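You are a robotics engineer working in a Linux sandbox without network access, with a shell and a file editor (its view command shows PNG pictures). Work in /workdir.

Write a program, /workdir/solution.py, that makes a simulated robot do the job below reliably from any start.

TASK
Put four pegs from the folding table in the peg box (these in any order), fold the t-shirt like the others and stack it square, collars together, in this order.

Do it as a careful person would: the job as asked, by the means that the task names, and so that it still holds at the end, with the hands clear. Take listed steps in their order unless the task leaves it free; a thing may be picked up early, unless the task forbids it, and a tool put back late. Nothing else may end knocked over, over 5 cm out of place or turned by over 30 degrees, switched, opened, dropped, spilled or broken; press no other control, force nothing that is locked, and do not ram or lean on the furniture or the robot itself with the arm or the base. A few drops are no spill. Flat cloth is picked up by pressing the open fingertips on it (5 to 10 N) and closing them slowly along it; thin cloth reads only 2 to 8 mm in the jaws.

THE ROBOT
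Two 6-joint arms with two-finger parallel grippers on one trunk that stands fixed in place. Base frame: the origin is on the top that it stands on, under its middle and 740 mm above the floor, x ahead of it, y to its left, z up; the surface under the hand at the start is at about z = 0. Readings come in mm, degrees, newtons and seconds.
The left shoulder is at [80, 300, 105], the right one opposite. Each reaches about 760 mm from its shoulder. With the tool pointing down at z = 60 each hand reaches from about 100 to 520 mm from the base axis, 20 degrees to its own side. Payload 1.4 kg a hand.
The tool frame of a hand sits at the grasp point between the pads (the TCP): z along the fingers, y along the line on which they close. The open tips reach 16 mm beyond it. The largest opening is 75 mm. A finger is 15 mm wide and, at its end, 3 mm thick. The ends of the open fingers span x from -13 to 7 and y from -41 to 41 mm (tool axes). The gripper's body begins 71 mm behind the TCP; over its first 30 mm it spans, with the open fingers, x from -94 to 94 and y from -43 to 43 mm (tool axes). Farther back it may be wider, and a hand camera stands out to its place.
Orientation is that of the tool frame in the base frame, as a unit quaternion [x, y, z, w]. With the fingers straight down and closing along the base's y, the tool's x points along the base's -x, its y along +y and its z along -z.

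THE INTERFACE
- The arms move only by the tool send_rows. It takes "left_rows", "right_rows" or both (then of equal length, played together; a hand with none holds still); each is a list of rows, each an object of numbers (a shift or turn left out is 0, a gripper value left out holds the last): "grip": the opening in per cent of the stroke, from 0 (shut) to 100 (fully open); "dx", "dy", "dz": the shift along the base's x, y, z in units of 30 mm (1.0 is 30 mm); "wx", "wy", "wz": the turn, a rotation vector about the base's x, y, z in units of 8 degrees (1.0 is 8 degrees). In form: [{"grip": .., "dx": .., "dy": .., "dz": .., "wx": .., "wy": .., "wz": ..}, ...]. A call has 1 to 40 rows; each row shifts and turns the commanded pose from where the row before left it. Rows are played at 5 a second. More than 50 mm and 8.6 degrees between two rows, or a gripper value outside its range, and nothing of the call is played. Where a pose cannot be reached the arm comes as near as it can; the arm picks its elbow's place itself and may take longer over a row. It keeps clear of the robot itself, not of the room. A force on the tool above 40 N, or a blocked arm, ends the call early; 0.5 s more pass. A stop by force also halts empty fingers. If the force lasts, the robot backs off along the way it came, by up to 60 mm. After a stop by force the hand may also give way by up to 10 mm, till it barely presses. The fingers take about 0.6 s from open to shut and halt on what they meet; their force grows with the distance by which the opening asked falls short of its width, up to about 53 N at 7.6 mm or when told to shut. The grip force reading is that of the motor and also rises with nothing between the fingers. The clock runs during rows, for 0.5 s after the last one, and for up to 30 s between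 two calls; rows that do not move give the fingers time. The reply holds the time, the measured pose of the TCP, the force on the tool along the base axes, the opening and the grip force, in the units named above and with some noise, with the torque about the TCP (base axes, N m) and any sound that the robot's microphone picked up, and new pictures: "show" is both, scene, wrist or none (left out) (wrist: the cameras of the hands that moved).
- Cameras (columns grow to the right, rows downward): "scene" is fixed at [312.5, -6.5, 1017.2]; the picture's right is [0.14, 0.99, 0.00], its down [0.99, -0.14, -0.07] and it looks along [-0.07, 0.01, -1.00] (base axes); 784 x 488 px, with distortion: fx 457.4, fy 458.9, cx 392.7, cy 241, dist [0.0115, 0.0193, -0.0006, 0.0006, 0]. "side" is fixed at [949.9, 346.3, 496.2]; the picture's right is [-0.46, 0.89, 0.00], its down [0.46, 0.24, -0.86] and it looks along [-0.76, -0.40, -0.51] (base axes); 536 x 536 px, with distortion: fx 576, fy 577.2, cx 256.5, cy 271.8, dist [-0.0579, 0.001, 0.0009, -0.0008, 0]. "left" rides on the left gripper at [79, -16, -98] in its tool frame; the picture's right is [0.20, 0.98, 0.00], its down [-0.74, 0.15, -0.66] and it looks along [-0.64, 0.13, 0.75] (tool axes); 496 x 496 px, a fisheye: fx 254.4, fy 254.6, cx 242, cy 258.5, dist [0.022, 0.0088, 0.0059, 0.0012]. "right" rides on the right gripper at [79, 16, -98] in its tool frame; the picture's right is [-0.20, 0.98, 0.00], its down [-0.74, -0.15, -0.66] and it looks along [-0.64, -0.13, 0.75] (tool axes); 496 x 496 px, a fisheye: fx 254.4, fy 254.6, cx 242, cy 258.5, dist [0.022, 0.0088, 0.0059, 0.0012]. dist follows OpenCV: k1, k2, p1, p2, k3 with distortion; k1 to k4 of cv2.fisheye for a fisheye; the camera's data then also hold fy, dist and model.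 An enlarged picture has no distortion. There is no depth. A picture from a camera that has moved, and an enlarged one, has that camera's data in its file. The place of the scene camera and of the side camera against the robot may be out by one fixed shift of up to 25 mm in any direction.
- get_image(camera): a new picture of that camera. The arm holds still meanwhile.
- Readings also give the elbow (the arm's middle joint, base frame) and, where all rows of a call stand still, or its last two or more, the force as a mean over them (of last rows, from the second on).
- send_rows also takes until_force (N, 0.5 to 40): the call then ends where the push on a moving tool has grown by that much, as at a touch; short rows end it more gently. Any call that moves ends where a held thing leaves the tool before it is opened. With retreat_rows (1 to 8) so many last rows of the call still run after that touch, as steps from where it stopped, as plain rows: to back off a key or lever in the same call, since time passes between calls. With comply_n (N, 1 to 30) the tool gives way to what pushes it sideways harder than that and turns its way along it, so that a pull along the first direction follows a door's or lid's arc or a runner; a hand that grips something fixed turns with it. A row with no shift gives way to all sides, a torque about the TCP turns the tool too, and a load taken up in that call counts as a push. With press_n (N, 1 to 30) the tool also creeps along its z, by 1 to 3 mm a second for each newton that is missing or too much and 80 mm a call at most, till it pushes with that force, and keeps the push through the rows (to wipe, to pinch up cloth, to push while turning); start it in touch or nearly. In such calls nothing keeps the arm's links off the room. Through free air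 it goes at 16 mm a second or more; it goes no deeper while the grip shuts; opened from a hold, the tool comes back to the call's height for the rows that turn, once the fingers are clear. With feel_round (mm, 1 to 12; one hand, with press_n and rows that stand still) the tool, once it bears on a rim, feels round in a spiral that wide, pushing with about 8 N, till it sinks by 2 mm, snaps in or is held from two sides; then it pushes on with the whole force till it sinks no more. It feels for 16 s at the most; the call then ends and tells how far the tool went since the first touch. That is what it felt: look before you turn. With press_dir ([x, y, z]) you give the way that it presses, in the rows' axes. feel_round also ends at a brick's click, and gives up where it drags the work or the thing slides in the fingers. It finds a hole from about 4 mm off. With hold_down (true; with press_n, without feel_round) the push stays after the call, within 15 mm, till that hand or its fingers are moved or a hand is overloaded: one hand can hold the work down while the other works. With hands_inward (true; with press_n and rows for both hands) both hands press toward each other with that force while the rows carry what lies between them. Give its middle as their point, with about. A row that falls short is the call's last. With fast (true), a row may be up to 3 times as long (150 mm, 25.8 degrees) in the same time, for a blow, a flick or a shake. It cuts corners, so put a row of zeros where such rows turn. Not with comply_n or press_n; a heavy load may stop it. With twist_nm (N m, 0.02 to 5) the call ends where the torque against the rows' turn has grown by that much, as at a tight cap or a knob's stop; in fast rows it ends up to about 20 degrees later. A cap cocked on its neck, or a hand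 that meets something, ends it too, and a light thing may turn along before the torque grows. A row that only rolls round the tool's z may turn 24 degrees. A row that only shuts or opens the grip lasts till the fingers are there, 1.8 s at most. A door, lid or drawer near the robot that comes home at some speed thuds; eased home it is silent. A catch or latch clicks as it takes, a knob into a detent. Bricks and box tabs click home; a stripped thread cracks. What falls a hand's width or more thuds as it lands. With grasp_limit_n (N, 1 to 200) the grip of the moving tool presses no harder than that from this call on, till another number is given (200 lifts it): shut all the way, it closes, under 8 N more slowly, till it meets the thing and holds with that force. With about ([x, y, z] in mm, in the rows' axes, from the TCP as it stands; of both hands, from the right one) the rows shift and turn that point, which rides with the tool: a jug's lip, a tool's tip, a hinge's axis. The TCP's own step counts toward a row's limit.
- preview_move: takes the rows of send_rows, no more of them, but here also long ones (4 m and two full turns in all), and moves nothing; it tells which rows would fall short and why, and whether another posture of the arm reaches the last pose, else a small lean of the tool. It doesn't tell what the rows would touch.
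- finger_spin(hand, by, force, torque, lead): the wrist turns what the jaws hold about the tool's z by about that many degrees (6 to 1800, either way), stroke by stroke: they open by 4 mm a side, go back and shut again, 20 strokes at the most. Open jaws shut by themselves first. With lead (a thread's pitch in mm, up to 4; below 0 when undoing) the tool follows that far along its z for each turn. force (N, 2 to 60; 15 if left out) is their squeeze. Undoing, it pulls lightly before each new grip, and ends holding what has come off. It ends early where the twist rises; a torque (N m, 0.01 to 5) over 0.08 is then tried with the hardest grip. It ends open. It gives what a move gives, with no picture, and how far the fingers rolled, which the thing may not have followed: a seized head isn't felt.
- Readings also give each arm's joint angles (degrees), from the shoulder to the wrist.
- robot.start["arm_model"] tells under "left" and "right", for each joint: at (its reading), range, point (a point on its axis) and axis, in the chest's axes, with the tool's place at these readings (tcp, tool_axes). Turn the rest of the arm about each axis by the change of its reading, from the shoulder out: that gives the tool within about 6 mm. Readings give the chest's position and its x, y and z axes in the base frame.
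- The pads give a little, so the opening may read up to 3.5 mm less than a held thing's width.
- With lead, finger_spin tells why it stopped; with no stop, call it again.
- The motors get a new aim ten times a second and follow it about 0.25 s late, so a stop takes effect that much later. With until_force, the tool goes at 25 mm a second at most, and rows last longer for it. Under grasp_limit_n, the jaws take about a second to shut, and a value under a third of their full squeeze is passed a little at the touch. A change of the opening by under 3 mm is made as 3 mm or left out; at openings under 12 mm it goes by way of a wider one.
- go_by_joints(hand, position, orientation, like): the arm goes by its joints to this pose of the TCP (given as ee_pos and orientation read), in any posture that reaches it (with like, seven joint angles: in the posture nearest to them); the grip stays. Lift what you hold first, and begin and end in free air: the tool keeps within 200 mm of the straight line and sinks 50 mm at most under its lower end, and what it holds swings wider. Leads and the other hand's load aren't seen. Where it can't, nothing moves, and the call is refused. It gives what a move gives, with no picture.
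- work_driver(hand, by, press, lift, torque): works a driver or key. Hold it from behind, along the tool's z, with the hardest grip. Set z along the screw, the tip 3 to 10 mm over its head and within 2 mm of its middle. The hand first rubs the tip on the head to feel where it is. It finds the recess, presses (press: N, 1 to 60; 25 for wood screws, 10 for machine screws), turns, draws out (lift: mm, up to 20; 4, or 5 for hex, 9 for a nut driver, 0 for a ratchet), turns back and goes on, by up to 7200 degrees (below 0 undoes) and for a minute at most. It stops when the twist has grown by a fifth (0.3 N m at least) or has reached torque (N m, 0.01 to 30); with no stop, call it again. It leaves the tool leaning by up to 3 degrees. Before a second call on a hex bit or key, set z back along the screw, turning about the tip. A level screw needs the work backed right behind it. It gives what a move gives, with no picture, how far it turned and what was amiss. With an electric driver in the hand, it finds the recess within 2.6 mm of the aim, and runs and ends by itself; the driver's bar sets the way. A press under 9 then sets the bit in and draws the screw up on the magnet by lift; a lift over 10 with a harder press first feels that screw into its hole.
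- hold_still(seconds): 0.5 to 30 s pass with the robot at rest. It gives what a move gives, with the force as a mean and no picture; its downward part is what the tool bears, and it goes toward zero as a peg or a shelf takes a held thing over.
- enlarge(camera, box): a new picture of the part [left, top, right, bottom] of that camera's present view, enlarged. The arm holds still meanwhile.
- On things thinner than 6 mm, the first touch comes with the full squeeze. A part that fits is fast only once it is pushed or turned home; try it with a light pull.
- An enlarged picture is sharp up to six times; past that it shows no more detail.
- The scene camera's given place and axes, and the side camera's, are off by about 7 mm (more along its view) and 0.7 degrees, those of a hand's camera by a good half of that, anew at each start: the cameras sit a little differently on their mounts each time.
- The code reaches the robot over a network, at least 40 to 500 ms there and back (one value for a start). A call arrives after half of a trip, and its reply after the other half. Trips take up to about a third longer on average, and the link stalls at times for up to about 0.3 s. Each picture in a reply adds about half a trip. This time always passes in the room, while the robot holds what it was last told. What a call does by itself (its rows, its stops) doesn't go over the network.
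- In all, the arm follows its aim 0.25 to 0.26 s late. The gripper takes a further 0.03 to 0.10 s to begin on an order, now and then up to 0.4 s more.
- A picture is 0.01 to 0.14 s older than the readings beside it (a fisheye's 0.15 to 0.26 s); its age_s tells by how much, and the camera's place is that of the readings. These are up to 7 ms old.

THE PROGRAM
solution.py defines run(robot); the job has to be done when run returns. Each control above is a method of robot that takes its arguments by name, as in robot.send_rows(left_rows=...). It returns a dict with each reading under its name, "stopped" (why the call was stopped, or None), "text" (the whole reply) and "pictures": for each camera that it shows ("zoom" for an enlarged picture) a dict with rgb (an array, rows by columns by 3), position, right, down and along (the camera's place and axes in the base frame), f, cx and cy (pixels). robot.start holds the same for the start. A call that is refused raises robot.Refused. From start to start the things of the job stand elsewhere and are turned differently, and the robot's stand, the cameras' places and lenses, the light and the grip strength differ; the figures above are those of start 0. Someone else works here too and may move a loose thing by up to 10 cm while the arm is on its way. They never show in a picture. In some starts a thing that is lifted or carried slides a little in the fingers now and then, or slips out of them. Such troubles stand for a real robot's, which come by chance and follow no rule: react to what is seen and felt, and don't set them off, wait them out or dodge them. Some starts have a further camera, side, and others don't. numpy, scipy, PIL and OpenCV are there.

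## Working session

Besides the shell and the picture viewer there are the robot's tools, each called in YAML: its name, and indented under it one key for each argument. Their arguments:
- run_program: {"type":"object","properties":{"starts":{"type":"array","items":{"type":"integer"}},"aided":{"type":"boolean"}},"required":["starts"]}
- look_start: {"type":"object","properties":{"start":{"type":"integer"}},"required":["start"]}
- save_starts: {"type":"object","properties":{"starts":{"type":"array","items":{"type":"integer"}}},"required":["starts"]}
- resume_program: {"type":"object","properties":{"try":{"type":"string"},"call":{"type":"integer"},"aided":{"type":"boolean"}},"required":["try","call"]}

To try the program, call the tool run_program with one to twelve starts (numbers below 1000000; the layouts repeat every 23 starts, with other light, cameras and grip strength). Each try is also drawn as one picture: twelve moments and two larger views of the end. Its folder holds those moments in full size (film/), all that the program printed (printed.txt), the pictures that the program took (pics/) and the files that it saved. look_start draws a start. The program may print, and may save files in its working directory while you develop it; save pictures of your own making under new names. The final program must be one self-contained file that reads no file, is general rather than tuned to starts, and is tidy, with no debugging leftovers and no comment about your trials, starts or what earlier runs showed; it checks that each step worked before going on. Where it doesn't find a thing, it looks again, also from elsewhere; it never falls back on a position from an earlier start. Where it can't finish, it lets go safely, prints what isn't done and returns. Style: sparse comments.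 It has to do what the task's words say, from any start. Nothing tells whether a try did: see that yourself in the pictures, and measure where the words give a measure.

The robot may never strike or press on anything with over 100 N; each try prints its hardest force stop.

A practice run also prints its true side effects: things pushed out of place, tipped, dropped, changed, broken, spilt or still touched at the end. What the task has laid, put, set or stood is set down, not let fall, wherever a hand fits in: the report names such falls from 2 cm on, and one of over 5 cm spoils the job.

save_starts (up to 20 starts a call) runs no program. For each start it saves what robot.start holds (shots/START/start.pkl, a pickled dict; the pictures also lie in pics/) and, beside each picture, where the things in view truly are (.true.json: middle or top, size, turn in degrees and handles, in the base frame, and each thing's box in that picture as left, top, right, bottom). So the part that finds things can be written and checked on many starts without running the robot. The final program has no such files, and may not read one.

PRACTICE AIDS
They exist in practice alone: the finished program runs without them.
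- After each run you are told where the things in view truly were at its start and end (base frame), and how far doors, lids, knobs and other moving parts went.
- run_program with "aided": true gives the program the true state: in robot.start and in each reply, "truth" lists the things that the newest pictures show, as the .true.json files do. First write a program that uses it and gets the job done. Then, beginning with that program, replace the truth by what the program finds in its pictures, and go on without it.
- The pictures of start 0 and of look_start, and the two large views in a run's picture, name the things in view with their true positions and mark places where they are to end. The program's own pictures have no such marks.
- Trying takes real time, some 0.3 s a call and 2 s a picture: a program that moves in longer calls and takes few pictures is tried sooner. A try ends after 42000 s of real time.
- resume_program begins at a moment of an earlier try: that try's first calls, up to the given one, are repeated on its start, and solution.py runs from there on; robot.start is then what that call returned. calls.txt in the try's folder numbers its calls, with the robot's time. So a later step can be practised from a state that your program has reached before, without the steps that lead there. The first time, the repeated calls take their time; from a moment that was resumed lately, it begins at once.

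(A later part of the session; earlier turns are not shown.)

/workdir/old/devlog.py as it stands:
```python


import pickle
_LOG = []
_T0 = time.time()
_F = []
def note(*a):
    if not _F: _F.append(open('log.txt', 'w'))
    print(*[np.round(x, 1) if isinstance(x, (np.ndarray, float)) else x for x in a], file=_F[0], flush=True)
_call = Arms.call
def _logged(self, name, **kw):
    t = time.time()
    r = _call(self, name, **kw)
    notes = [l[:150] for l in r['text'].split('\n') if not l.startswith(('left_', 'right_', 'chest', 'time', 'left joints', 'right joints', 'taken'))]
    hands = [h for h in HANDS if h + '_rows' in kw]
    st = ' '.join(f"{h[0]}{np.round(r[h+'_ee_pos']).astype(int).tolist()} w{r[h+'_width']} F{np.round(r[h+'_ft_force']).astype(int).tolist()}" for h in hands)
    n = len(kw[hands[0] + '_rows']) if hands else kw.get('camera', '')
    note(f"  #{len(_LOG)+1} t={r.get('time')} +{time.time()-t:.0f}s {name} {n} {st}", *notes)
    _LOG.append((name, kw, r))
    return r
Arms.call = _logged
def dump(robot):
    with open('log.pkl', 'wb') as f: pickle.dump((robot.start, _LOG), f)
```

```bash
cd /workdir; wc -l src/*.py; cat build.sh; cat src/a_kin.py
```

```text
  237 src/a_kin.py
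  182 src/b_rig.py
  208 src/c_view.py
  132 src/d_things.py
   35 src/devlog.py
  278 src/e_pegs.py
   14 src/exp5.py
   51 src/exp6.py
   62 src/exp7.py
   90 src/f_shirt.py
  231 src/g_cloth.py
   83 src/h_fold.py
  145 src/i_pile.py
   61 src/j_stack.py
 1809 total
#!/bin/bash
# usage: build.sh expN  |  build.sh final
cd /workdir
if [ "$1" = final ]; then cat src/[a-j]_*.py src/z_run.py | grep -v '# dev$' > solution.py
else cat src/[a-j]_*.py src/devlog.py src/$1.py > solution.py; fi
python3 -m py_compile solution.py && wc -l solution.py
"""Puts the pegs in their box, then spreads, folds and stacks the t-shirt."""
import itertools
import math

import cv2
import numpy as np
from scipy import ndimage, optimize
from scipy.spatial.transform import Rotation as Rot

HANDS = ('left', 'right')
SIDE = {'left': 1.0, 'right': -1.0}
OTHER = {'left': 'right', 'right': 'left'}
UP = np.array([0.0, 0.0, 1.0])


class Failed(Exception):
    """A step that could not be completed."""


def unit(v):
    v = np.asarray(v, float)
    return v / max(np.linalg.norm(v), 1e-9)


def dist(a, b):
    return float(np.linalg.norm(np.asarray(a, float) - np.asarray(b, float)))


def at(p, z):
    return np.array([p[0], p[1], z], float)


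def heading(v):
    return math.degrees(math.atan2(v[1], v[0]))


def way(deg):
    return np.array([math.cos(math.radians(deg)), math.sin(math.radians(deg))])


def wrap(deg, period=360.0):
    return (deg + period / 2) % period - period / 2


def rot_z(deg):
    c, s = way(deg)
    return np.array([[c, -s, 0], [s, c, 0], [0, 0, 1]])


def rot_y(deg):
    c, s = way(deg)
    return np.array([[c, 0, s], [0, 1, 0], [-s, 0, c]])


def rot_x(deg):
    c, s = way(deg)
    return np.array([[1, 0, 0], [0, c, -s], [0, s, c]])


def rotation(vector):
    return cv2.Rodrigues(np.radians(np.asarray(vector, float)))[0]


def turn_between(A, B):
    return Rot.from_matrix(B @ A.T).as_rotvec(degrees=True)


def waypoint(p, z, yaw=0.0, lean=(0.0, 0.0)):
    """[x, y, z, yaw, lean x, lean y]: the jaws close across the yaw, the fingers point along the lean."""
    return np.array([p[0], p[1], z, yaw, lean[0], lean[1]], float)


def raised(w, z):
    return waypoint(w, z, w[3], w[4:])


def moved(w, start, goal):
    """A waypoint that rides along from one pose (centre, heading) to another."""
    spin = rot_z(goal[1] - start[1])[:2, :2]
    return waypoint(goal[0] + spin @ (w[:2] - start[0]), w[2], w[3] + goal[1] - start[1], spin @ w[4:])


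def attitude(w):
    toward = heading(w[4:])
    return rot_z(toward) @ rot_y(180 - math.hypot(w[4], w[5])) @ rot_z(toward - w[3])


def tip_drop(w, opening):
    """How far the lowest point of the fingertips lies under the TCP."""
    down = -attitude(w)[2]
    return 16 * down[2] + 6 * abs(down[0]) + (opening / 2 + 2) * abs(down[1])


class Arm:
    """Kinematics of one arm, with the measured errors of its joints, its camera mount and its place."""
    UPPER, FORE, WRIST, BEND = 264.1, 252.2, 74.1, 13.76
    TOOL = np.array([44.0, 0.0, 166.2])
    LOW = np.array([-148.0, -88, 30, -88, 2, -118])
    HIGH = np.array([173.0, 118, 175, 88, 178, 118])
    GRIPPER = np.array([(-44, 0, -130), *itertools.product((-72, -44, -16), (-22, 22), [-88]), (0, 0, -45), (0, 0, -15),
                        (0, 0, 8), (85, -17, -105), (50, -10, -115)], float)
    RADII = np.array([42] * 4 + [47] * 4 + [40] * 7 + [44] * 2 + [35] + [20] * 6 + [16, 14, 10, 19, 10], float)

    def __init__(self, hand):
        self.side = SIDE[hand]
        self.base = np.array([60.0, 300.0 * self.side])
        self.errors = np.zeros(18)

    def joints(self, p, R):
        w = p - R @ self.TOOL - at(self.base, 105.0)
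        az = math.atan2(w[1], w[0])
        out = np.array([math.cos(az), math.sin(az), 0.0])
        z = R[:, 2]
        pitch = (math.atan2(z @ out, z[2]) + 1) % (2 * math.pi) - 1
        swing = math.asin(max(-1.0, min(1.0, z[1] * out[0] - z[0] * out[1])))
        r = math.hypot(w[0], w[1]) - 20 - self.WRIST * math.sin(pitch)
        h = w[2] - self.WRIST * math.cos(pitch)
        c = max(-1.0, min(1.0, (r * r + h * h - self.UPPER ** 2 - self.FORE ** 2) / (2 * self.UPPER * self.FORE)))
        elbow = math.acos(c)
        q2 = math.degrees(math.atan2(r, h) - math.atan2(self.FORE * math.sin(elbow), self.UPPER + self.FORE * c))
        q3 = math.degrees(elbow) + self.BEND
        x0 = out * math.cos(pitch) - UP * math.sin(pitch)
        roll = math.atan2(-R[:, 1] @ x0, R[:, 0] @ x0)
        return np.array([-self.side * math.degrees(az), q2, q3, math.degrees(pitch) - q2 - q3,
                         90 + self.side * math.degrees(swing), -self.side * math.degrees(roll)])

    def links(self, q):
        """Upper arm, forearm and wrist link as (up, out) vectors."""
        return np.array([self.UPPER * way(q[1]), self.FORE * way(q[1] + q[2] - self.BEND), self.WRIST * way(sum(q[1:4]))])

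    def pose(self, q):
        up, out = self.links(q).sum(0)
        az = -self.side * q[0]
        R = rot_z(az) @ rot_y(sum(q[1:4])) @ rot_x(self.side * (90 - q[4])) @ rot_z(-self.side * q[5])
        return at(self.base + (20 + out) * way(az), 105 + up) + R @ self.TOOL, R

    def slack(self, q):
        """True less read joint angles: fixed offsets, and sag that grows with the lever."""
        levers = np.cumsum((self.links(q)[:, 1] * (1, 1, 1.8))[::-1])[::-1]
        slack = self.errors[:6].copy()
        slack[1:4] += self.errors[6:9] * (levers - (300, 150, 60)) / 300
        return slack

    def true_pose(self, p, R):
        q = self.joints(p, R)
        nominal, true = self.pose(q), self.pose(q + self.slack(q))
        return p + true[0] - nominal[0] + self.errors[15:], true[1] @ nominal[1].T @ R

    def order(self, w):
        """The pose to command so that the tool truly comes to a waypoint."""
        q = self.joints(w[:3] - self.errors[15:], attitude(w))
        return self.pose(q - self.slack(q - self.slack(q)))

    def margin(self, w):
        q = self.joints(w[:3] - self.errors[15:], attitude(w))
        if q[2] < self.BEND + 1:
            return -99.0
        q = q - self.slack(q)
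        return min((q - self.LOW).min(), (self.HIGH - q).min())

    def spheres(self, w):
        """Centres of the balls of RADII that stand for the arm at a waypoint."""
        p, R = self.order(w)
        q = self.joints(p, R)
        elbow, wrist, head = np.cumsum(self.links(q), 0)
        knee, motor = elbow + 60 * way(q[1] + q[2] - 90), way(sum(q[1:4]) - 90)
        up, out = np.array([*np.linspace((0, 0), elbow, 6)[1:5], elbow, elbow, knee, knee, *np.linspace(knee, wrist, 7)[1:],
                            head, head + 30 * motor, head + 58 * motor]).T
        aside = np.r_[[0] * 4, [-22, 22] * 2, [0] * 9]
        arm = np.c_[self.base + np.c_[20 + out, aside] @ rot_z(self.side * q[0])[:2, :2], 105 + up]
        return np.vstack([arm, p + self.GRIPPER * (1, self.side, 1) @ R.T])

    def sweep(self, path):
        """The arm's spheres at the waypoints of a path and between them."""
        path = np.atleast_2d(path)
        halves = np.repeat(path, 2, 0)
        return np.array([self.spheres(self.within(w)) for w in (halves[1:] + halves[:-1]) / 2])

    def room(self, spheres):
        """How far the arm stays off the trunk and off its own foot."""
        def off(place, top):
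            return np.hypot(np.linalg.norm(spheres[..., :2] - place, axis=-1), np.maximum(spheres[..., 2] - top, 0)) - self.RADII

        return min(off(0, 900).min() - 20, off(0, 60).min() - 56, off(self.base, 120)[..., -len(self.GRIPPER):].min() - 75)

    def radial(self, p):
        return heading(p[:2] - self.base)

    def span(self, p):
        return dist(p[:2], self.base)

    def fitted(self, w, room=3.0):
        """The waypoint, leaned outward as far as the arm needs; None if out of reach."""
        out = np.r_[0, 0, 0, 0, unit(w[:2] - self.base)]
        for extra in range(0, 130, 3):
            if self.margin(w + extra * out) > room:
                return w + extra * out
        return None

    def within(self, w, room=3.0):
        """The nearest waypoint that the arm can take."""
        w = np.array(w, float)
        for _ in range(25):
            fit = self.fitted(w, room)
            if fit is not None:
                return fit
            w[:3] += 15 * unit(at(self.base + 380 * unit(w[:2] - self.base), 200) - w[:3])
            w[3] += np.clip(self.radial(w) - w[3], -4, 4)
        return w

    def yaws(self, p, closing):
        """The yaws within the wrist's range with which the jaws close along a heading."""
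        az = self.radial(p)
        roll = wrap(closing + 90 - az, 180)
        return [az + r for r in (roll, roll - math.copysign(180, roll)) if abs(r) < 112]

    def describe(self, p, R):
        lean = math.degrees(math.acos(max(-1.0, min(1.0, -R[2, 2])))) * unit(R[:2, 2])
        flat = attitude(waypoint(p, 0, 0, lean)).T @ R
        az = self.radial(p)
        return waypoint(p, p[2], az + wrap(-heading(flat[:, 0]) - az), lean)

    def route(self, start, end, height):
        """Up, round the arm's own base and over to above the end."""
        start, end = raised(start, max(start[2], height)), raised(end, max(end[2], height))
        path = []
        for t in np.linspace(0, 1, 5):
            w = start + t * (end - start)
            az = self.radial(start) + t * (self.radial(end) - self.radial(start))
            w[:2] = self.base + (self.span(start) + t * (self.span(end) - self.span(start))) * way(az)
            path.append(w)
        return path


def gaps_between(one, other):
    """The distance between both arms at each moment for which their spheres are given."""
    return (np.linalg.norm(one[..., None, :] - other[..., None, :, :], axis=-1) - Arm.RADII - Arm.RADII[:, None]).min((-1, -2))
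```

```bash
cd /workdir; cat src/b_rig.py
```

```text
class Rig:
    """Plays paths of true waypoints as rows and keeps track of the commanded poses."""

    def __init__(self, robot):
        self.robot = robot
        self.last = robot.start
        self.arms = {hand: Arm(hand) for hand in HANDS}
        self.aim, self.sent = {}, {}
        self.scene_error = np.zeros(6)
        self.homes = {hand: self.reading(hand) for hand in HANDS}
        for hand in HANDS:
            self.sync(hand)

    def call(self, name, **args):
        reply = getattr(self.robot, name)(**args)
        if 'left_ee_pos' in reply:
            self.last = reply
        return reply

    def reading(self, hand):
        return np.array(self.last[hand + '_ee_pos'], float), Rot.from_quat(self.last[hand + '_orientation']).as_matrix()

    def pos(self, hand):
        return self.arms[hand].true_pose(*self.reading(hand))[0]

    def width(self, hand):
        return float(self.last[hand + '_width'])

    def sync(self, hand, pose=None):
        self.sent[hand] = pose or self.reading(hand)
        self.aim[hand] = self.arms[hand].describe(*self.arms[hand].true_pose(*self.sent[hand]))

    def here(self, hand, z=None, shift=(0.0, 0.0)):
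        w = self.aim[hand]
        return waypoint(w[:2] + shift, w[2] if z is None else z, w[3], w[4:])

    def track(self, paths, speeds):
        """Cuts paths with equally many waypoints into rows; also tells the row at which each leg begins."""
        knots = {h: [self.aim[h]] + [self.arms[h].within(w) for w in np.atleast_2d(p)] for h, p in paths.items()}
        track = {h: [k[0]] for h, k in knots.items()}
        lead, begins = next(iter(paths)), []
        for i, speed in enumerate(np.broadcast_to(speeds, len(knots[lead]) - 1)):
            begins.append(len(track[lead]) - 1)
            limit = (135.0, 23.0) if speed > 230 else (47.0, 8.0)
            count = max(self.steps(k[i], k[i + 1], speed / 5, min(limit[1], max(8.0, speed / 22))) for k in knots.values())
            for j in range(1, count + 1):
                goal = {h: self.arms[h].within(k[i] + (k[i + 1] - k[i]) * j / count, 1.5) for h, k in knots.items()}
                parts = max(self.steps(track[h][-1], goal[h], *limit) for h in knots)
                for h in knots:
                    track[h] += list(np.linspace(track[h][-1], goal[h], parts + 1)[1:])
        return {h: t[1:] for h, t in track.items()}, begins

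    @staticmethod
    def steps(a, b, length, angle):
        turn = max(np.linalg.norm(turn_between(attitude(a), attitude(b))), abs(b[3] - a[3]))
        return max(1, math.ceil(max(dist(a[:3], b[:3]) / length, turn / angle)))

    def rows(self, hand, poses):
        rows = []
        for (p, R), (q, S) in zip([self.sent[hand]] + poses, poses):
            values = np.r_[(q - p) / 30, turn_between(R, S) / 8]
            rows.append(dict(zip(('dx', 'dy', 'dz', 'wx', 'wy', 'wz'), map(float, values))))
        return rows

    def move(self, paths, speed=230.0, opening=None, rest=0, **options):
        """Follows the paths; speed and opening (mm) may be given per leg. Returns whether all rows ran."""
        track, begins = self.track(paths, speed)
        orders = {row: w for row, w in zip(begins, opening if isinstance(opening, list) else [opening]) if w is not None}
        return self.play({h: t + t[-1:] * rest for h, t in track.items()}, orders, **options)

    def play(self, track, orders, **options):
        poses = {h: [self.arms[h].order(w) for w in t] for h, t in track.items()}
        rows = {h: self.rows(h, p) for h, p in poses.items()}
        for hand, (i, opening) in itertools.product(rows, orders.items()):
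            rows[hand][i]['grip'] = float(np.clip(opening / 0.75, 0, 100))
        sizes = np.array([[math.hypot(r['dx'], r['dy'], r['dz']) * 30 / 49.8, math.hypot(r['wx'], r['wy'], r['wz']) * 8 / 8.55]
                          for hand_rows in rows.values() for r in hand_rows])
        if sizes.max() > 1:
            options['fast'] = True
        for first in range(0, len(sizes) // len(rows), 40):
            reply = self.call('send_rows', **{h + '_rows': r[first:first + 40] for h, r in rows.items()}, **options)
            cut_short = bool(reply.get('stopped')) or 'approached as far' in reply.get('text', '')
            for hand in rows:
                last = min(first + 40, len(rows[hand])) - 1
                self.aim[hand], self.sent[hand] = track[hand][last], poses[hand][last]
                if cut_short:
                    self.sync(hand)
            if cut_short:
                return False
        return True

    def jaws(self, hand, opening, **options):
        return self.move({hand: self.here(hand)}, opening=opening, **options)

    def ways(self, goals, height=150.0):
        """Plans for going to the goals, the best first: high or low, the hands together or one after the other."""
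        found = []
        for heights in itertools.product((height, 85.0), repeat=len(goals)):
            paths = {h: self.arms[h].route(self.aim[h], w, z) + [w] for (h, w), z in zip(goals.items(), heights)}
            swept = {h: self.arms[h].sweep([self.aim[h]] + paths.get(h, [])) for h in HANDS}
            plans = [([paths], gaps_between(*swept.values()))]
            for one, other in itertools.permutations(goals, 2):
                gaps = np.r_[gaps_between(swept[one], swept[other][0]), gaps_between(swept[one][-1], swept[other])]
                plans.append(([{one: paths[one]}, {other: paths[other]}], gaps))
            found += [(np.sum(np.maximum(18 - gaps, 0) ** 2) + 30 * len(plan) + 20 * heights.count(85.0), plan) for plan, gaps in plans]
        return [plan for _, plan in sorted(found, key=lambda option: option[0])]

    def travel(self, goals, height=150.0, **options):
        """Goes over everything on the table to the goals."""
        for attempt in range(5):
            plans = self.ways(goals, height)
            if all(self.move(paths, speed=430, **options) for paths in plans[attempt % len(plans)]):
                return True
        return False

    def park(self, hands=HANDS):
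        goals = {h: waypoint((115, 600 * SIDE[h]), 200, 80 * SIDE[h]) for h in hands}
        goals = {h: w for h, w in goals.items() if dist(self.aim[h][:3], w[:3]) > 25}
        if goals:
            self.travel(goals, rest=1)
        for hand in goals:
            if dist(self.reading(hand)[0], self.sent[hand][0]) > 5:
                self.sync(hand)

    def can_follow(self, paths):
        """Whether the arms, coming from where they are, take these waypoints without meeting the robot."""
        track = {hand: [self.aim[hand]] for hand in paths}
        for leg in self.ways({h: path[0] for h, path in paths.items()})[0] + [paths]:
            count = len(next(iter(leg.values())))
            for hand in paths:
                track[hand] += list(leg.get(hand, track[hand][-1:] * count))
        rows = {h + '_rows': self.rows(h, [self.arms[h].order(self.arms[h].within(w)) for w in t[1:]]) for h, t in track.items()}
        try:
            return 'fall short' not in self.call('preview_move', **rows)['text']
        except self.robot.Refused:
            return False

    def scene_view(self, region=None):
        """A picture of the scene camera, enlarged to a region's corners where those are given."""
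        picture = self.robot.start['pictures']['scene']
        if region is not None:
            pixels = View(picture).moved(self.scene_error).pixels(np.c_[region, np.zeros(len(region))])
            size = np.array(picture['rgb'].shape[1::-1]) - 1
            box = np.r_[np.clip(pixels.min(0), 0, size - 80), np.clip(pixels.max(0), 80, size)]
            picture = self.call('enlarge', camera='scene', box=[int(v) for v in box])['pictures']['zoom']
        else:
            picture = self.call('get_image', camera='scene')['pictures']['scene']
        return View(picture).moved(self.scene_error)

    def wrist_view(self, hand):
        picture = self.call('get_image', camera=hand)['pictures'][hand]
        view = View(picture)
        view.hide_gripper(*self.reading(hand), self.width(hand))
        return view.on_arm(self.arms[hand], *self.reading(hand))

    def peek(self, point, radius, hands=HANDS):
        """A wrist picture of a round patch of the table, from as straight above as an arm can manage."""
        ring = np.array([at(point + radius * way(a), 20) for a in range(0, 360, 30)])
        options = []
        for hand in hands:
            arm, picture = self.arms[hand], self.robot.start['pictures'][hand]
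            p, R = self.homes[hand]
            lens = View(picture)
            lens.hide_gripper(p, R, 0)
            az = arm.radial(point)
            for back, z, roll in itertools.product(range(-120, 281, 50), (160, 230, 300), (0, 45, -45, 90, -90)):
                w = arm.fitted(waypoint(point - back * way(az), z, az + roll))
                if w is None or arm.span(point) - back < 210 or dist(w[:2], (0, 0)) < 200:
                    continue
                turn = attitude(w) @ R.T
                view = View(picture, w[:3] + turn @ (lens.place - p), turn @ lens.axes)
                u, v = np.clip(view.pixels(ring), 0, len(lens.clear) - 1).astype(int).T
                missed = np.mean((lens.clear[v, u] == 0) | (np.minimum(u, v) < 8) | (np.maximum(u, v) > len(lens.clear) - 9))
                options.append((np.sum((ring - view.place) ** 2, 1).max() / view.place[2] ** 1.5 * (1 + 12 * missed), hand, w))
        if not options:
            return None
        _, hand, w = min(options, key=lambda option: option[0])
        self.park([OTHER[hand]])
        self.travel({hand: w}, opening=0, rest=1)
        return self.wrist_view(hand)
```

```bash
cd /workdir; cat src/c_view.py src/d_things.py
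```

```text
CELL = 2.0
ORIGIN = np.array([-80.0, -660.0])
GRID = np.stack(np.meshgrid(np.arange(ORIGIN[0], 900, CELL), np.arange(ORIGIN[1], 660, CELL), indexing='ij'), -1)


def place_of(cells):
    return ORIGIN + CELL * np.asarray(cells, float)


def cell_of(points):
    return (np.asarray(points, float)[..., :2] - ORIGIN) / CELL


def disc(radius):
    return cv2.getStructuringElement(cv2.MORPH_ELLIPSE, (2 * int(round(radius / CELL)) + 1,) * 2)


def grown(mask, radius):
    change = cv2.dilate if radius > 0 else cv2.erode
    return change(mask.astype(np.uint8), disc(abs(radius))) > 0


def filled(polygon):
    mask = np.zeros(GRID.shape[:2], np.uint8)
    return cv2.fillPoly(mask, [np.round(cell_of(polygon)[:, ::-1] * 16).astype(np.int32)], 1, shift=4) > 0


def rectangle(centre, yaw, length, width):
    return centre + np.array([[1, 1], [-1, 1], [-1, -1], [1, -1]]) * (length / 2, width / 2) @ [way(yaw), way(yaw + 90)]


def largest(mask, weight=None):
    labels, count = ndimage.label(mask)
    if count == 0:
        return mask
    return labels == 1 + np.argmax(ndimage.sum(mask if weight is None else weight, labels, range(1, count + 1)))


def sample(image, points):
    return ndimage.map_coordinates(image.astype(np.float32), np.moveaxis(cell_of(points), -1, 0), order=1)


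def on_table(place, rays):
    return place[:2] - rays[:, :2] * place[2] / rays[:, 2:]


class View:
    """A picture with its camera's pose."""

    def __init__(self, picture, place=None, axes=None, clear=None):
        self.picture = picture
        self.place = np.array(picture['position'], float) if place is None else place
        self.axes = np.stack([picture['right'], picture['down'], picture['along']], 1) if axes is None else axes
        self.clear = np.ones(picture['rgb'].shape[:2], np.uint8) if clear is None else clear

    def moved(self, change):
        return View(self.picture, self.place + change[:3], rotation(change[3:]) @ self.axes, self.clear)

    def on_arm(self, arm, p, R):
        """The view as it truly lies when the tool reads as (p, R)."""
        q, S = arm.true_pose(p, R)
        place = q + S @ (R.T @ (self.place - p) + arm.errors[9:12])
        return View(self.picture, place, S @ rotation(arm.errors[12:15]) @ R.T @ self.axes, self.clear)

    def hide_gripper(self, p, R, opening):
        cam = self.picture
        v, u = np.indices(self.clear.shape)
        a, b = (u - cam['cx']) / cam['f'], (v - cam['cy']) / cam['f']
        r = np.hypot(a, b) + 1e-6
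        angle = r / (1 + cam.get('dist', [0])[0] * r * r)
        rays = np.stack([a / r * np.sin(angle), b / r * np.sin(angle), np.cos(angle)], -1) @ (R.T @ self.axes).T
        eye = R.T @ (self.place - p)
        hidden = r > 1.1
        for x in (14, -16):
            hit = eye + rays * ((x - eye[0]) / np.minimum(rays[..., :1], -1e-3))
            side, z = np.abs(hit[..., 1]) - opening / 2, hit[..., 2]
            hidden |= (z < 24) & (side > -7) & (side < 16 - 0.45 * z) | (z < -45)
        self.clear = (~hidden).astype(np.uint8)

    def pixels(self, points):
        cam = self.picture
        x, y, z = np.moveaxis((points - self.place) @ self.axes, -1, 0)
        k = cam.get('dist')
        if cam.get('model') == 'fisheye':
            r = np.hypot(x, y) + 1e-9
            t = np.arctan2(r, z)
            gain = t * np.polyval([*k[::-1], 1], t * t) / r
            a, b = x * gain, y * gain
        else:
            a, b = x / np.maximum(z, 1), y / np.maximum(z, 1)
            if k is not None:
                r2 = np.minimum(a * a + b * b, 2)
                gain = np.polyval([k[4], k[1], k[0], 1], r2)
                a, b = (a * gain + 2 * k[2] * a * b + k[3] * (r2 + 2 * a * a),
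                        b * gain + 2 * k[3] * a * b + k[2] * (r2 + 2 * b * b))
        return np.stack([cam['f'] * a + cam['cx'], cam.get('fy', cam['f']) * b + cam['cy']], -1)

    def plan(self, z=0.0):
        """The picture laid onto the level z, and where it shows something."""
        uv = self.pixels(np.dstack([GRID, np.full(GRID.shape[:2], z)])).astype(np.float32)
        rgb = cv2.remap(self.picture['rgb'].astype(np.float32), uv, None, cv2.INTER_LINEAR, borderMode=cv2.BORDER_REPLICATE)
        seen = cv2.remap(self.clear, uv, None, cv2.INTER_NEAREST) > 0
        return rgb + 4, seen & (self.slant() < 2.6)

    def slant(self):
        return np.hypot(*np.moveaxis(GRID - self.place[:2], -1, 0)) / self.place[2]

    def grain(self, slant=9.0):
        """The fine pattern of the bare table top."""
        rgb, seen = self.plan()
        r, g, b = cv2.split(cv2.GaussianBlur(rgb, (0, 0), 1))
        wood = grown(seen & (r > 1.1 * g) & (r < 2 * g) & (g > 1.03 * b) & (g < 2.6 * b) & (self.slant() < slant), -6)
        level = np.log(rgb.sum(2) + 10)
        fine = cv2.GaussianBlur(level, (0, 0), 0.9) - cv2.GaussianBlur(level, (0, 0), 3)
        scale = 3 * np.median(np.abs(fine[wood])) if wood.any() else 1.0
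        return (np.tanh(fine / scale) * wood).astype(np.float32), wood


def slopes(image):
    both = cv2.GaussianBlur(np.dstack([cv2.Sobel(image, -1, 1, 0), cv2.Sobel(image, -1, 0, 1)]), (0, 0), 0.8)
    return (both / (both.std((0, 1)) + 1e-6)).astype(np.float32)


def rough_match(view, reference, known):
    """The shift, rise and turn of a wrist view that best lays its grain on the reference."""
    grain, wood = view.grain(1.0)
    if (wood & known).sum() < 2000:
        return None
    middle, half, search = np.argwhere(wood & known).mean(0), 75, 36
    target = slopes(cv2.getRectSubPix(reference, (2 * (half + search),) * 2, tuple(middle[::-1])))
    tries = []
    for yaw, scale in itertools.product(np.arange(-7.5, 8, 1.5), np.arange(0.88, 1.13, 0.03)):
        warp = cv2.getRotationMatrix2D(tuple(middle[::-1]), yaw, scale)
        warp[:, 2] += half - 0.5 - middle[::-1]
        score = cv2.matchTemplate(target, slopes(cv2.warpAffine(grain, warp, (2 * half,) * 2)), cv2.TM_CCORR)
        tries.append((score.max(), yaw, scale, *np.unravel_index(score.argmax(), score.shape)))
    _, yaw, scale, i, j = max(tries)
    place = at(place_of(middle + (i - search, j - search)), 0) + scale * rot_z(yaw) @ (view.place - at(place_of(middle), 0))
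    return np.r_[place - view.place, 0, 0, yaw]


def patch_matches(view, reference, known, search, slant):
    """Rays of the view, the table points they match, weights across the grain, and the patches tried."""
    grain, wood = view.grain(slant)
    n, edge = 16, 16 + search
    share = cv2.blur((wood & known).astype(np.float32), (2 * n, 2 * n))
    cells = edge + 12 * np.argwhere(share[edge:-edge:12, edge:-edge:12] > 0.7)
    found = []
    for r, c in cells:
        score = cv2.matchTemplate(reference[r - edge:r + edge, c - edge:c + edge], grain[r - n:r + n, c - n:c + n],
                                  cv2.TM_CCOEFF_NORMED).astype(float)
        i, j = np.unravel_index(score.argmax(), score.shape)
        if score[i, j] < 0.45 or not 0 < min(i, j) <= max(i, j) < 2 * search:
            continue
        s = score[i - 1:i + 2, j - 1:j + 2]
        mixed = (s[0, 2] + s[2, 0] - s[0, 0] - s[2, 2]) / 4
        curve = np.array([[2 * s[1, 1] - s[0, 1] - s[2, 1], mixed], [mixed, 2 * s[1, 1] - s[1, 0] - s[1, 2]]])
        if np.linalg.det(curve) > 1e-6:
            step = np.linalg.solve(curve, [s[2, 1] - s[0, 1], s[1, 2] - s[1, 0]]) / 2
            if np.abs(step).max() < 1.5:
                found.append((at(place_of((r, c)), 0), place_of((r + i - search, c + j - search) + step),
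                              np.linalg.cholesky(curve / np.trace(curve)).T))
    if len(found) < 10:
        return None
    points, targets, weights = map(np.array, zip(*found))
    return (points - view.place) @ view.axes, targets, weights, len(cells)


def mismatch(view, rays, targets, weights):
    return np.einsum('nij,nj->ni', weights, on_table(view.place, rays @ view.axes.T) - targets).ravel()


def match_grain(view, reference, known):
    """Matches between a wrist view and the scene camera's plan of the table, or None where unsure."""
    change = rough_match(view, reference, known)
    if change is None:
        return None
    for search, slant, spread in ((5, 0.8, 2.0), (5, 1.1, 1.5), (4, 1.4, 1.0), (3, 1.6, 0.5)):
        found = patch_matches(view.moved(change), reference, known, search, slant)
        if found is None:
            return None
        change = optimize.least_squares(lambda x: np.r_[mismatch(view.moved(x), *found[:3]), x[:3] / 60, x[3:] / 8],
                                        change, loss='cauchy', f_scale=spread).x
    close = np.abs(mismatch(view.moved(change), *found[:3])).reshape(-1, 2).max(1) < 0.8
    return [part[close] for part in found[:3]] if close.sum() > max(25, 0.55 * found[3]) else None


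def adjust(scene, shots, arms, homes):
    """Fits the arms' errors to (hand, reading, view, matches) shots; returns the scene camera's error."""
    spread = np.r_[[15.0] * 3, [0.6] * 3, np.tile([1.5] * 6 + [0.5] * 3 + [2.5] * 3 + [0.3] * 3 + [25] * 3, 2)]
    usual = np.zeros(42)
    usual[[12, 30]] = 0.8

    def residuals(x):
        arms['left'].errors, arms['right'].errors = x[6:24], x[24:]
        true_scene, parts = scene.moved(x[:6]), [(x - usual) / spread]
        parts += [(arms[hand].true_pose(p, R)[0] - p) / 2 for hand, (p, R) in homes.items()]
        for hand, reading, view, (rays, targets, weights) in shots:
            sights = (np.c_[targets, np.zeros(len(targets))] - scene.place) @ scene.axes @ true_scene.axes.T
            error = mismatch(view.on_arm(arms[hand], *reading), rays, on_table(true_scene.place, sights), weights)
            parts.append(6 * np.arcsinh(error / 2) / math.sqrt(len(error)))
        return np.concatenate(parts)

    best = optimize.least_squares(residuals, usual, x_scale=spread, max_nfev=30).x
    residuals(best)
    return best[:6]


BOX = (140.0, 100.0, 40.0)
PILE_TOP = 42.0


def tints(view, z, table=None):
    """Brightness, redness and blueness against the table's wood, and where they are known."""
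    rgb, seen = view.plan(z)
    if table is not None:
        seen &= table
    r, g, b = cv2.split(np.log(rgb))
    shades = np.stack([g, r - g, b - g])
    wood = seen & (r > g + 0.1) & (g > b) & (np.abs(GRID - (330, 0)) < 330).all(-1)
    level = np.median(shades[:, wood], 1) if wood.sum() > 200 else (4.7, 0.35, -0.4)
    return (*(shades - np.reshape(level, (3, 1, 1))), seen)


def find_table(views):
    """The table top as [[x0, y0], [x1, y1]]; sides out of view are left open."""
    wood, seen = np.zeros((2, *GRID.shape[:2]), bool)
    for view in views:
        _, red, blue, shown = tints(view, 0.0)
        red, blue = (cv2.GaussianBlur(c, (0, 0), 1.5) for c in (red, blue))
        shown &= ~seen & (view.slant() < 1.6)
        wood |= shown & np.where(blue < -0.3, (red > 0.02) & (red < 0.3), (np.abs(red + 0.25 * blue) < 0.07) & (blue < 0.4))
        seen |= shown
    limits = np.zeros((2, 2))
    for axis, strips in ((0, (-240, -80, 80, 240)), (1, (180, 300, 420, 540, 610))):
        bands = [seen & (np.abs(GRID[..., 1 - axis] - strip) < 35) for strip in strips]
        counts = np.array([band.sum(1 - axis) for band in bands])
        share = (np.array([(wood & band).sum(1 - axis) for band in bands]) / np.maximum(counts, 20)).max(0)
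        share = np.where((counts > 20).sum(0) > 2, share - 0.6, 0.001)
        middle = int(cell_of((330, 0))[axis])
        limits[0, axis] = ORIGIN[axis] + CELL * (middle - np.argmax(np.cumsum(share[middle::-1])))
        limits[1, axis] = ORIGIN[axis] + CELL * (middle + np.argmax(np.cumsum(share[middle:])))
    return limits


def find_box(view, table, guess=None):
    """Centre and yaw of the green box, from its outline."""
    bright, red, blue, seen = tints(view, BOX[2] / 2, grown(table, 30))
    rgb = view.plan(BOX[2] / 2)[0]
    green = seen & (red < -0.3) & (rgb[..., 1] > 1.14 * rgb[..., 2]) & (rgb[..., 1] > 0.97 * rgb[..., 0])
    green = grown(grown(green, -2), 2)
    green &= largest(grown(green, 16), green)
    if green.sum() < 700:
        return None
    cells = np.argwhere(green)
    hull = cv2.convexHull(place_of(cells).astype(np.float32))[:, 0]
    gain = np.where(filled(hull), 1.0, -1.0 * seen).astype(np.float32)
    rows = np.cumsum(gain, 1)

    def loss(x):
        corners = rectangle(x[:2], x[2], *BOX[:2]) - view.place[:2]
        scales = (view.place[2] - BOX[2] / 2) / (view.place[2] - np.array([0, BOX[2]]))
        outline = cv2.convexHull((view.place[:2] + np.vstack([corners * s for s in scales])).astype(np.float32), clockwise=True)[:, 0]
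        ring = np.linspace(outline, np.roll(outline, -1, 0), 41).transpose(1, 0, 2)
        return float((sample(rows, (ring[:, 1:] + ring[:, :-1]) / 2 - (0, CELL / 2)) * np.diff(ring[..., 0])).sum()) * -1

    centre, _, yaw = cv2.minAreaRect(hull)
    starts = [np.r_[centre, yaw + turn] for turn in (0, 45, 90, 135)] + ([np.r_[guess[0], guess[1]]] if guess else [])
    fits = [optimize.minimize(loss, x, method='Nelder-Mead', options=dict(
        initial_simplex=np.vstack([x, x + 10 * np.eye(3)]), xatol=0.3, fatol=5)) for x in starts]
    best = min(fits, key=lambda fit: fit.fun).x
    return best[:2], best[2] if guess is None else guess[1] + wrap(best[2] - guess[1], 180)


def find_pegs(view, table):
    """(centre, yaw) of the pale bars of a peg's size."""
    bright, red, blue, seen = tints(view, 13.0, table)
    smooth = cv2.GaussianBlur(bright, (0, 0), 0.7)
    ground = cv2.medianBlur(np.clip(128 + 80 * smooth, 0, 255).astype(np.uint8), 31)
    contrast = np.where(seen & (np.abs(red + 0.08) < 0.25) & (blue < 0.5), smooth - (ground - 128.0) / 80, 0)
    labels, count = ndimage.label(grown(grown(contrast > 0.14, 4), -4))
    bare = (np.abs(red) < 0.14) & (np.abs(blue) < 0.45) & (np.abs(bright) < 0.6)
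    pegs = []
    for index, window in enumerate(ndimage.find_objects(labels), 1):
        blob = labels[window] == index
        if not 80 < blob.sum() < 900:
            continue
        peak = np.percentile(contrast[window][blob], 85)
        points = GRID[window][blob & (contrast[window] > 0.5 * peak)]
        if peak < 0.22 or len(points) < 50:
            continue
        axis = np.linalg.eigh(np.cov(points.T))[1][:, 1]
        frame = np.array([axis, (-axis[1], axis[0])])
        low, high = np.percentile(points @ frame.T, (0.5, 99.5), axis=0)
        centre = (low + high) / 2 @ frame
        ring = filled(rectangle(centre, heading(axis), 130, 70)) & ~filled(rectangle(centre, heading(axis), 100, 40)) & seen
        if 62 < (high - low)[0] < 98 and 7 < (high - low)[1] < 26 and bare[ring].sum() > 0.45 * ring.sum():
            pegs.append((centre, heading(axis)))
    return pegs


def measure_packet(mask):
    """Centre, yaw, length and width of a folded shirt's outline."""
    points = GRID[mask]
    _, (a, b), yaw = cv2.minAreaRect(points.astype(np.float32))
    yaw += 0 if a > b else 90
    for _ in range(3):
        along, across = points @ way(yaw), points @ way(yaw + 90)
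        stations = along.min() + np.ptp(along) * np.linspace(0.2, 0.8, 9)
        middles = [(c.max() + c.min()) / 2 for c in (across[np.abs(along - s) < 7] for s in stations)]
        yaw += math.degrees(np.polyfit(stations, middles, 1)[0])
    frame = np.array([way(yaw), way(yaw + 90)])
    low, high = np.percentile(points @ frame.T, (0.03, 99.97), axis=0)
    return (low + high) / 2 @ frame, yaw, *(high - low + CELL)


def pile_mask(view, table):
    bright, red, blue, seen = tints(view, PILE_TOP - 8)
    rgb = view.plan(PILE_TOP - 8)[0]
    warm = seen & (rgb[..., 0] > 1.03 * rgb[..., 1]) & (rgb[..., 1] > 1.15 * rgb[..., 2]) & (red > -0.36)
    yellow = np.where(warm, -red - 0.25 * np.maximum(blue, -0.45), 0).astype(np.float32)
    broad = cv2.GaussianBlur(yellow * table, (0, 0), 14)
    mask = (cv2.GaussianBlur(yellow, (0, 0), 0.8) > max(0.06, 0.45 * broad.max())) & grown(table, 40)
    mask = grown(grown(ndimage.binary_fill_holes(grown(grown(mask, 4), -4)), -6), 6)
    return largest(mask, np.maximum(broad - 0.6 * broad.max(), 0)), bright, seen


def find_pile(view, table):
    """Centre, heading of the collar end, length and width of the pile's top shirt; None if it is cut off."""
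    mask, bright, seen = pile_mask(view, table)
    if mask.sum() < 5000 or (grown(mask, 6) & ~seen).sum() > 60:
        return None
    centre, yaw, length, width = measure_packet(mask)
    notch = filled(cv2.convexHull(GRID[mask].astype(np.float32))[:, 0]) & ~mask
    relief = np.abs(cv2.GaussianBlur(bright, (0, 0), 1.5) - cv2.GaussianBlur(bright, (0, 0), 5)) * grown(mask, -22)
    ends = [filled(rectangle(centre + s * way(yaw) * (length / 2 - 45), yaw, 90, 110)) for s in (1, -1)]
    votes = sum((cue[ends[0]].sum() - cue[ends[1]].sum()) / (cue[ends[0] | ends[1]].sum() + floor) for cue, floor in ((notch, 60), (relief, 1)))
    return centre, yaw + (0 if votes > 0 else 180), length, width
```

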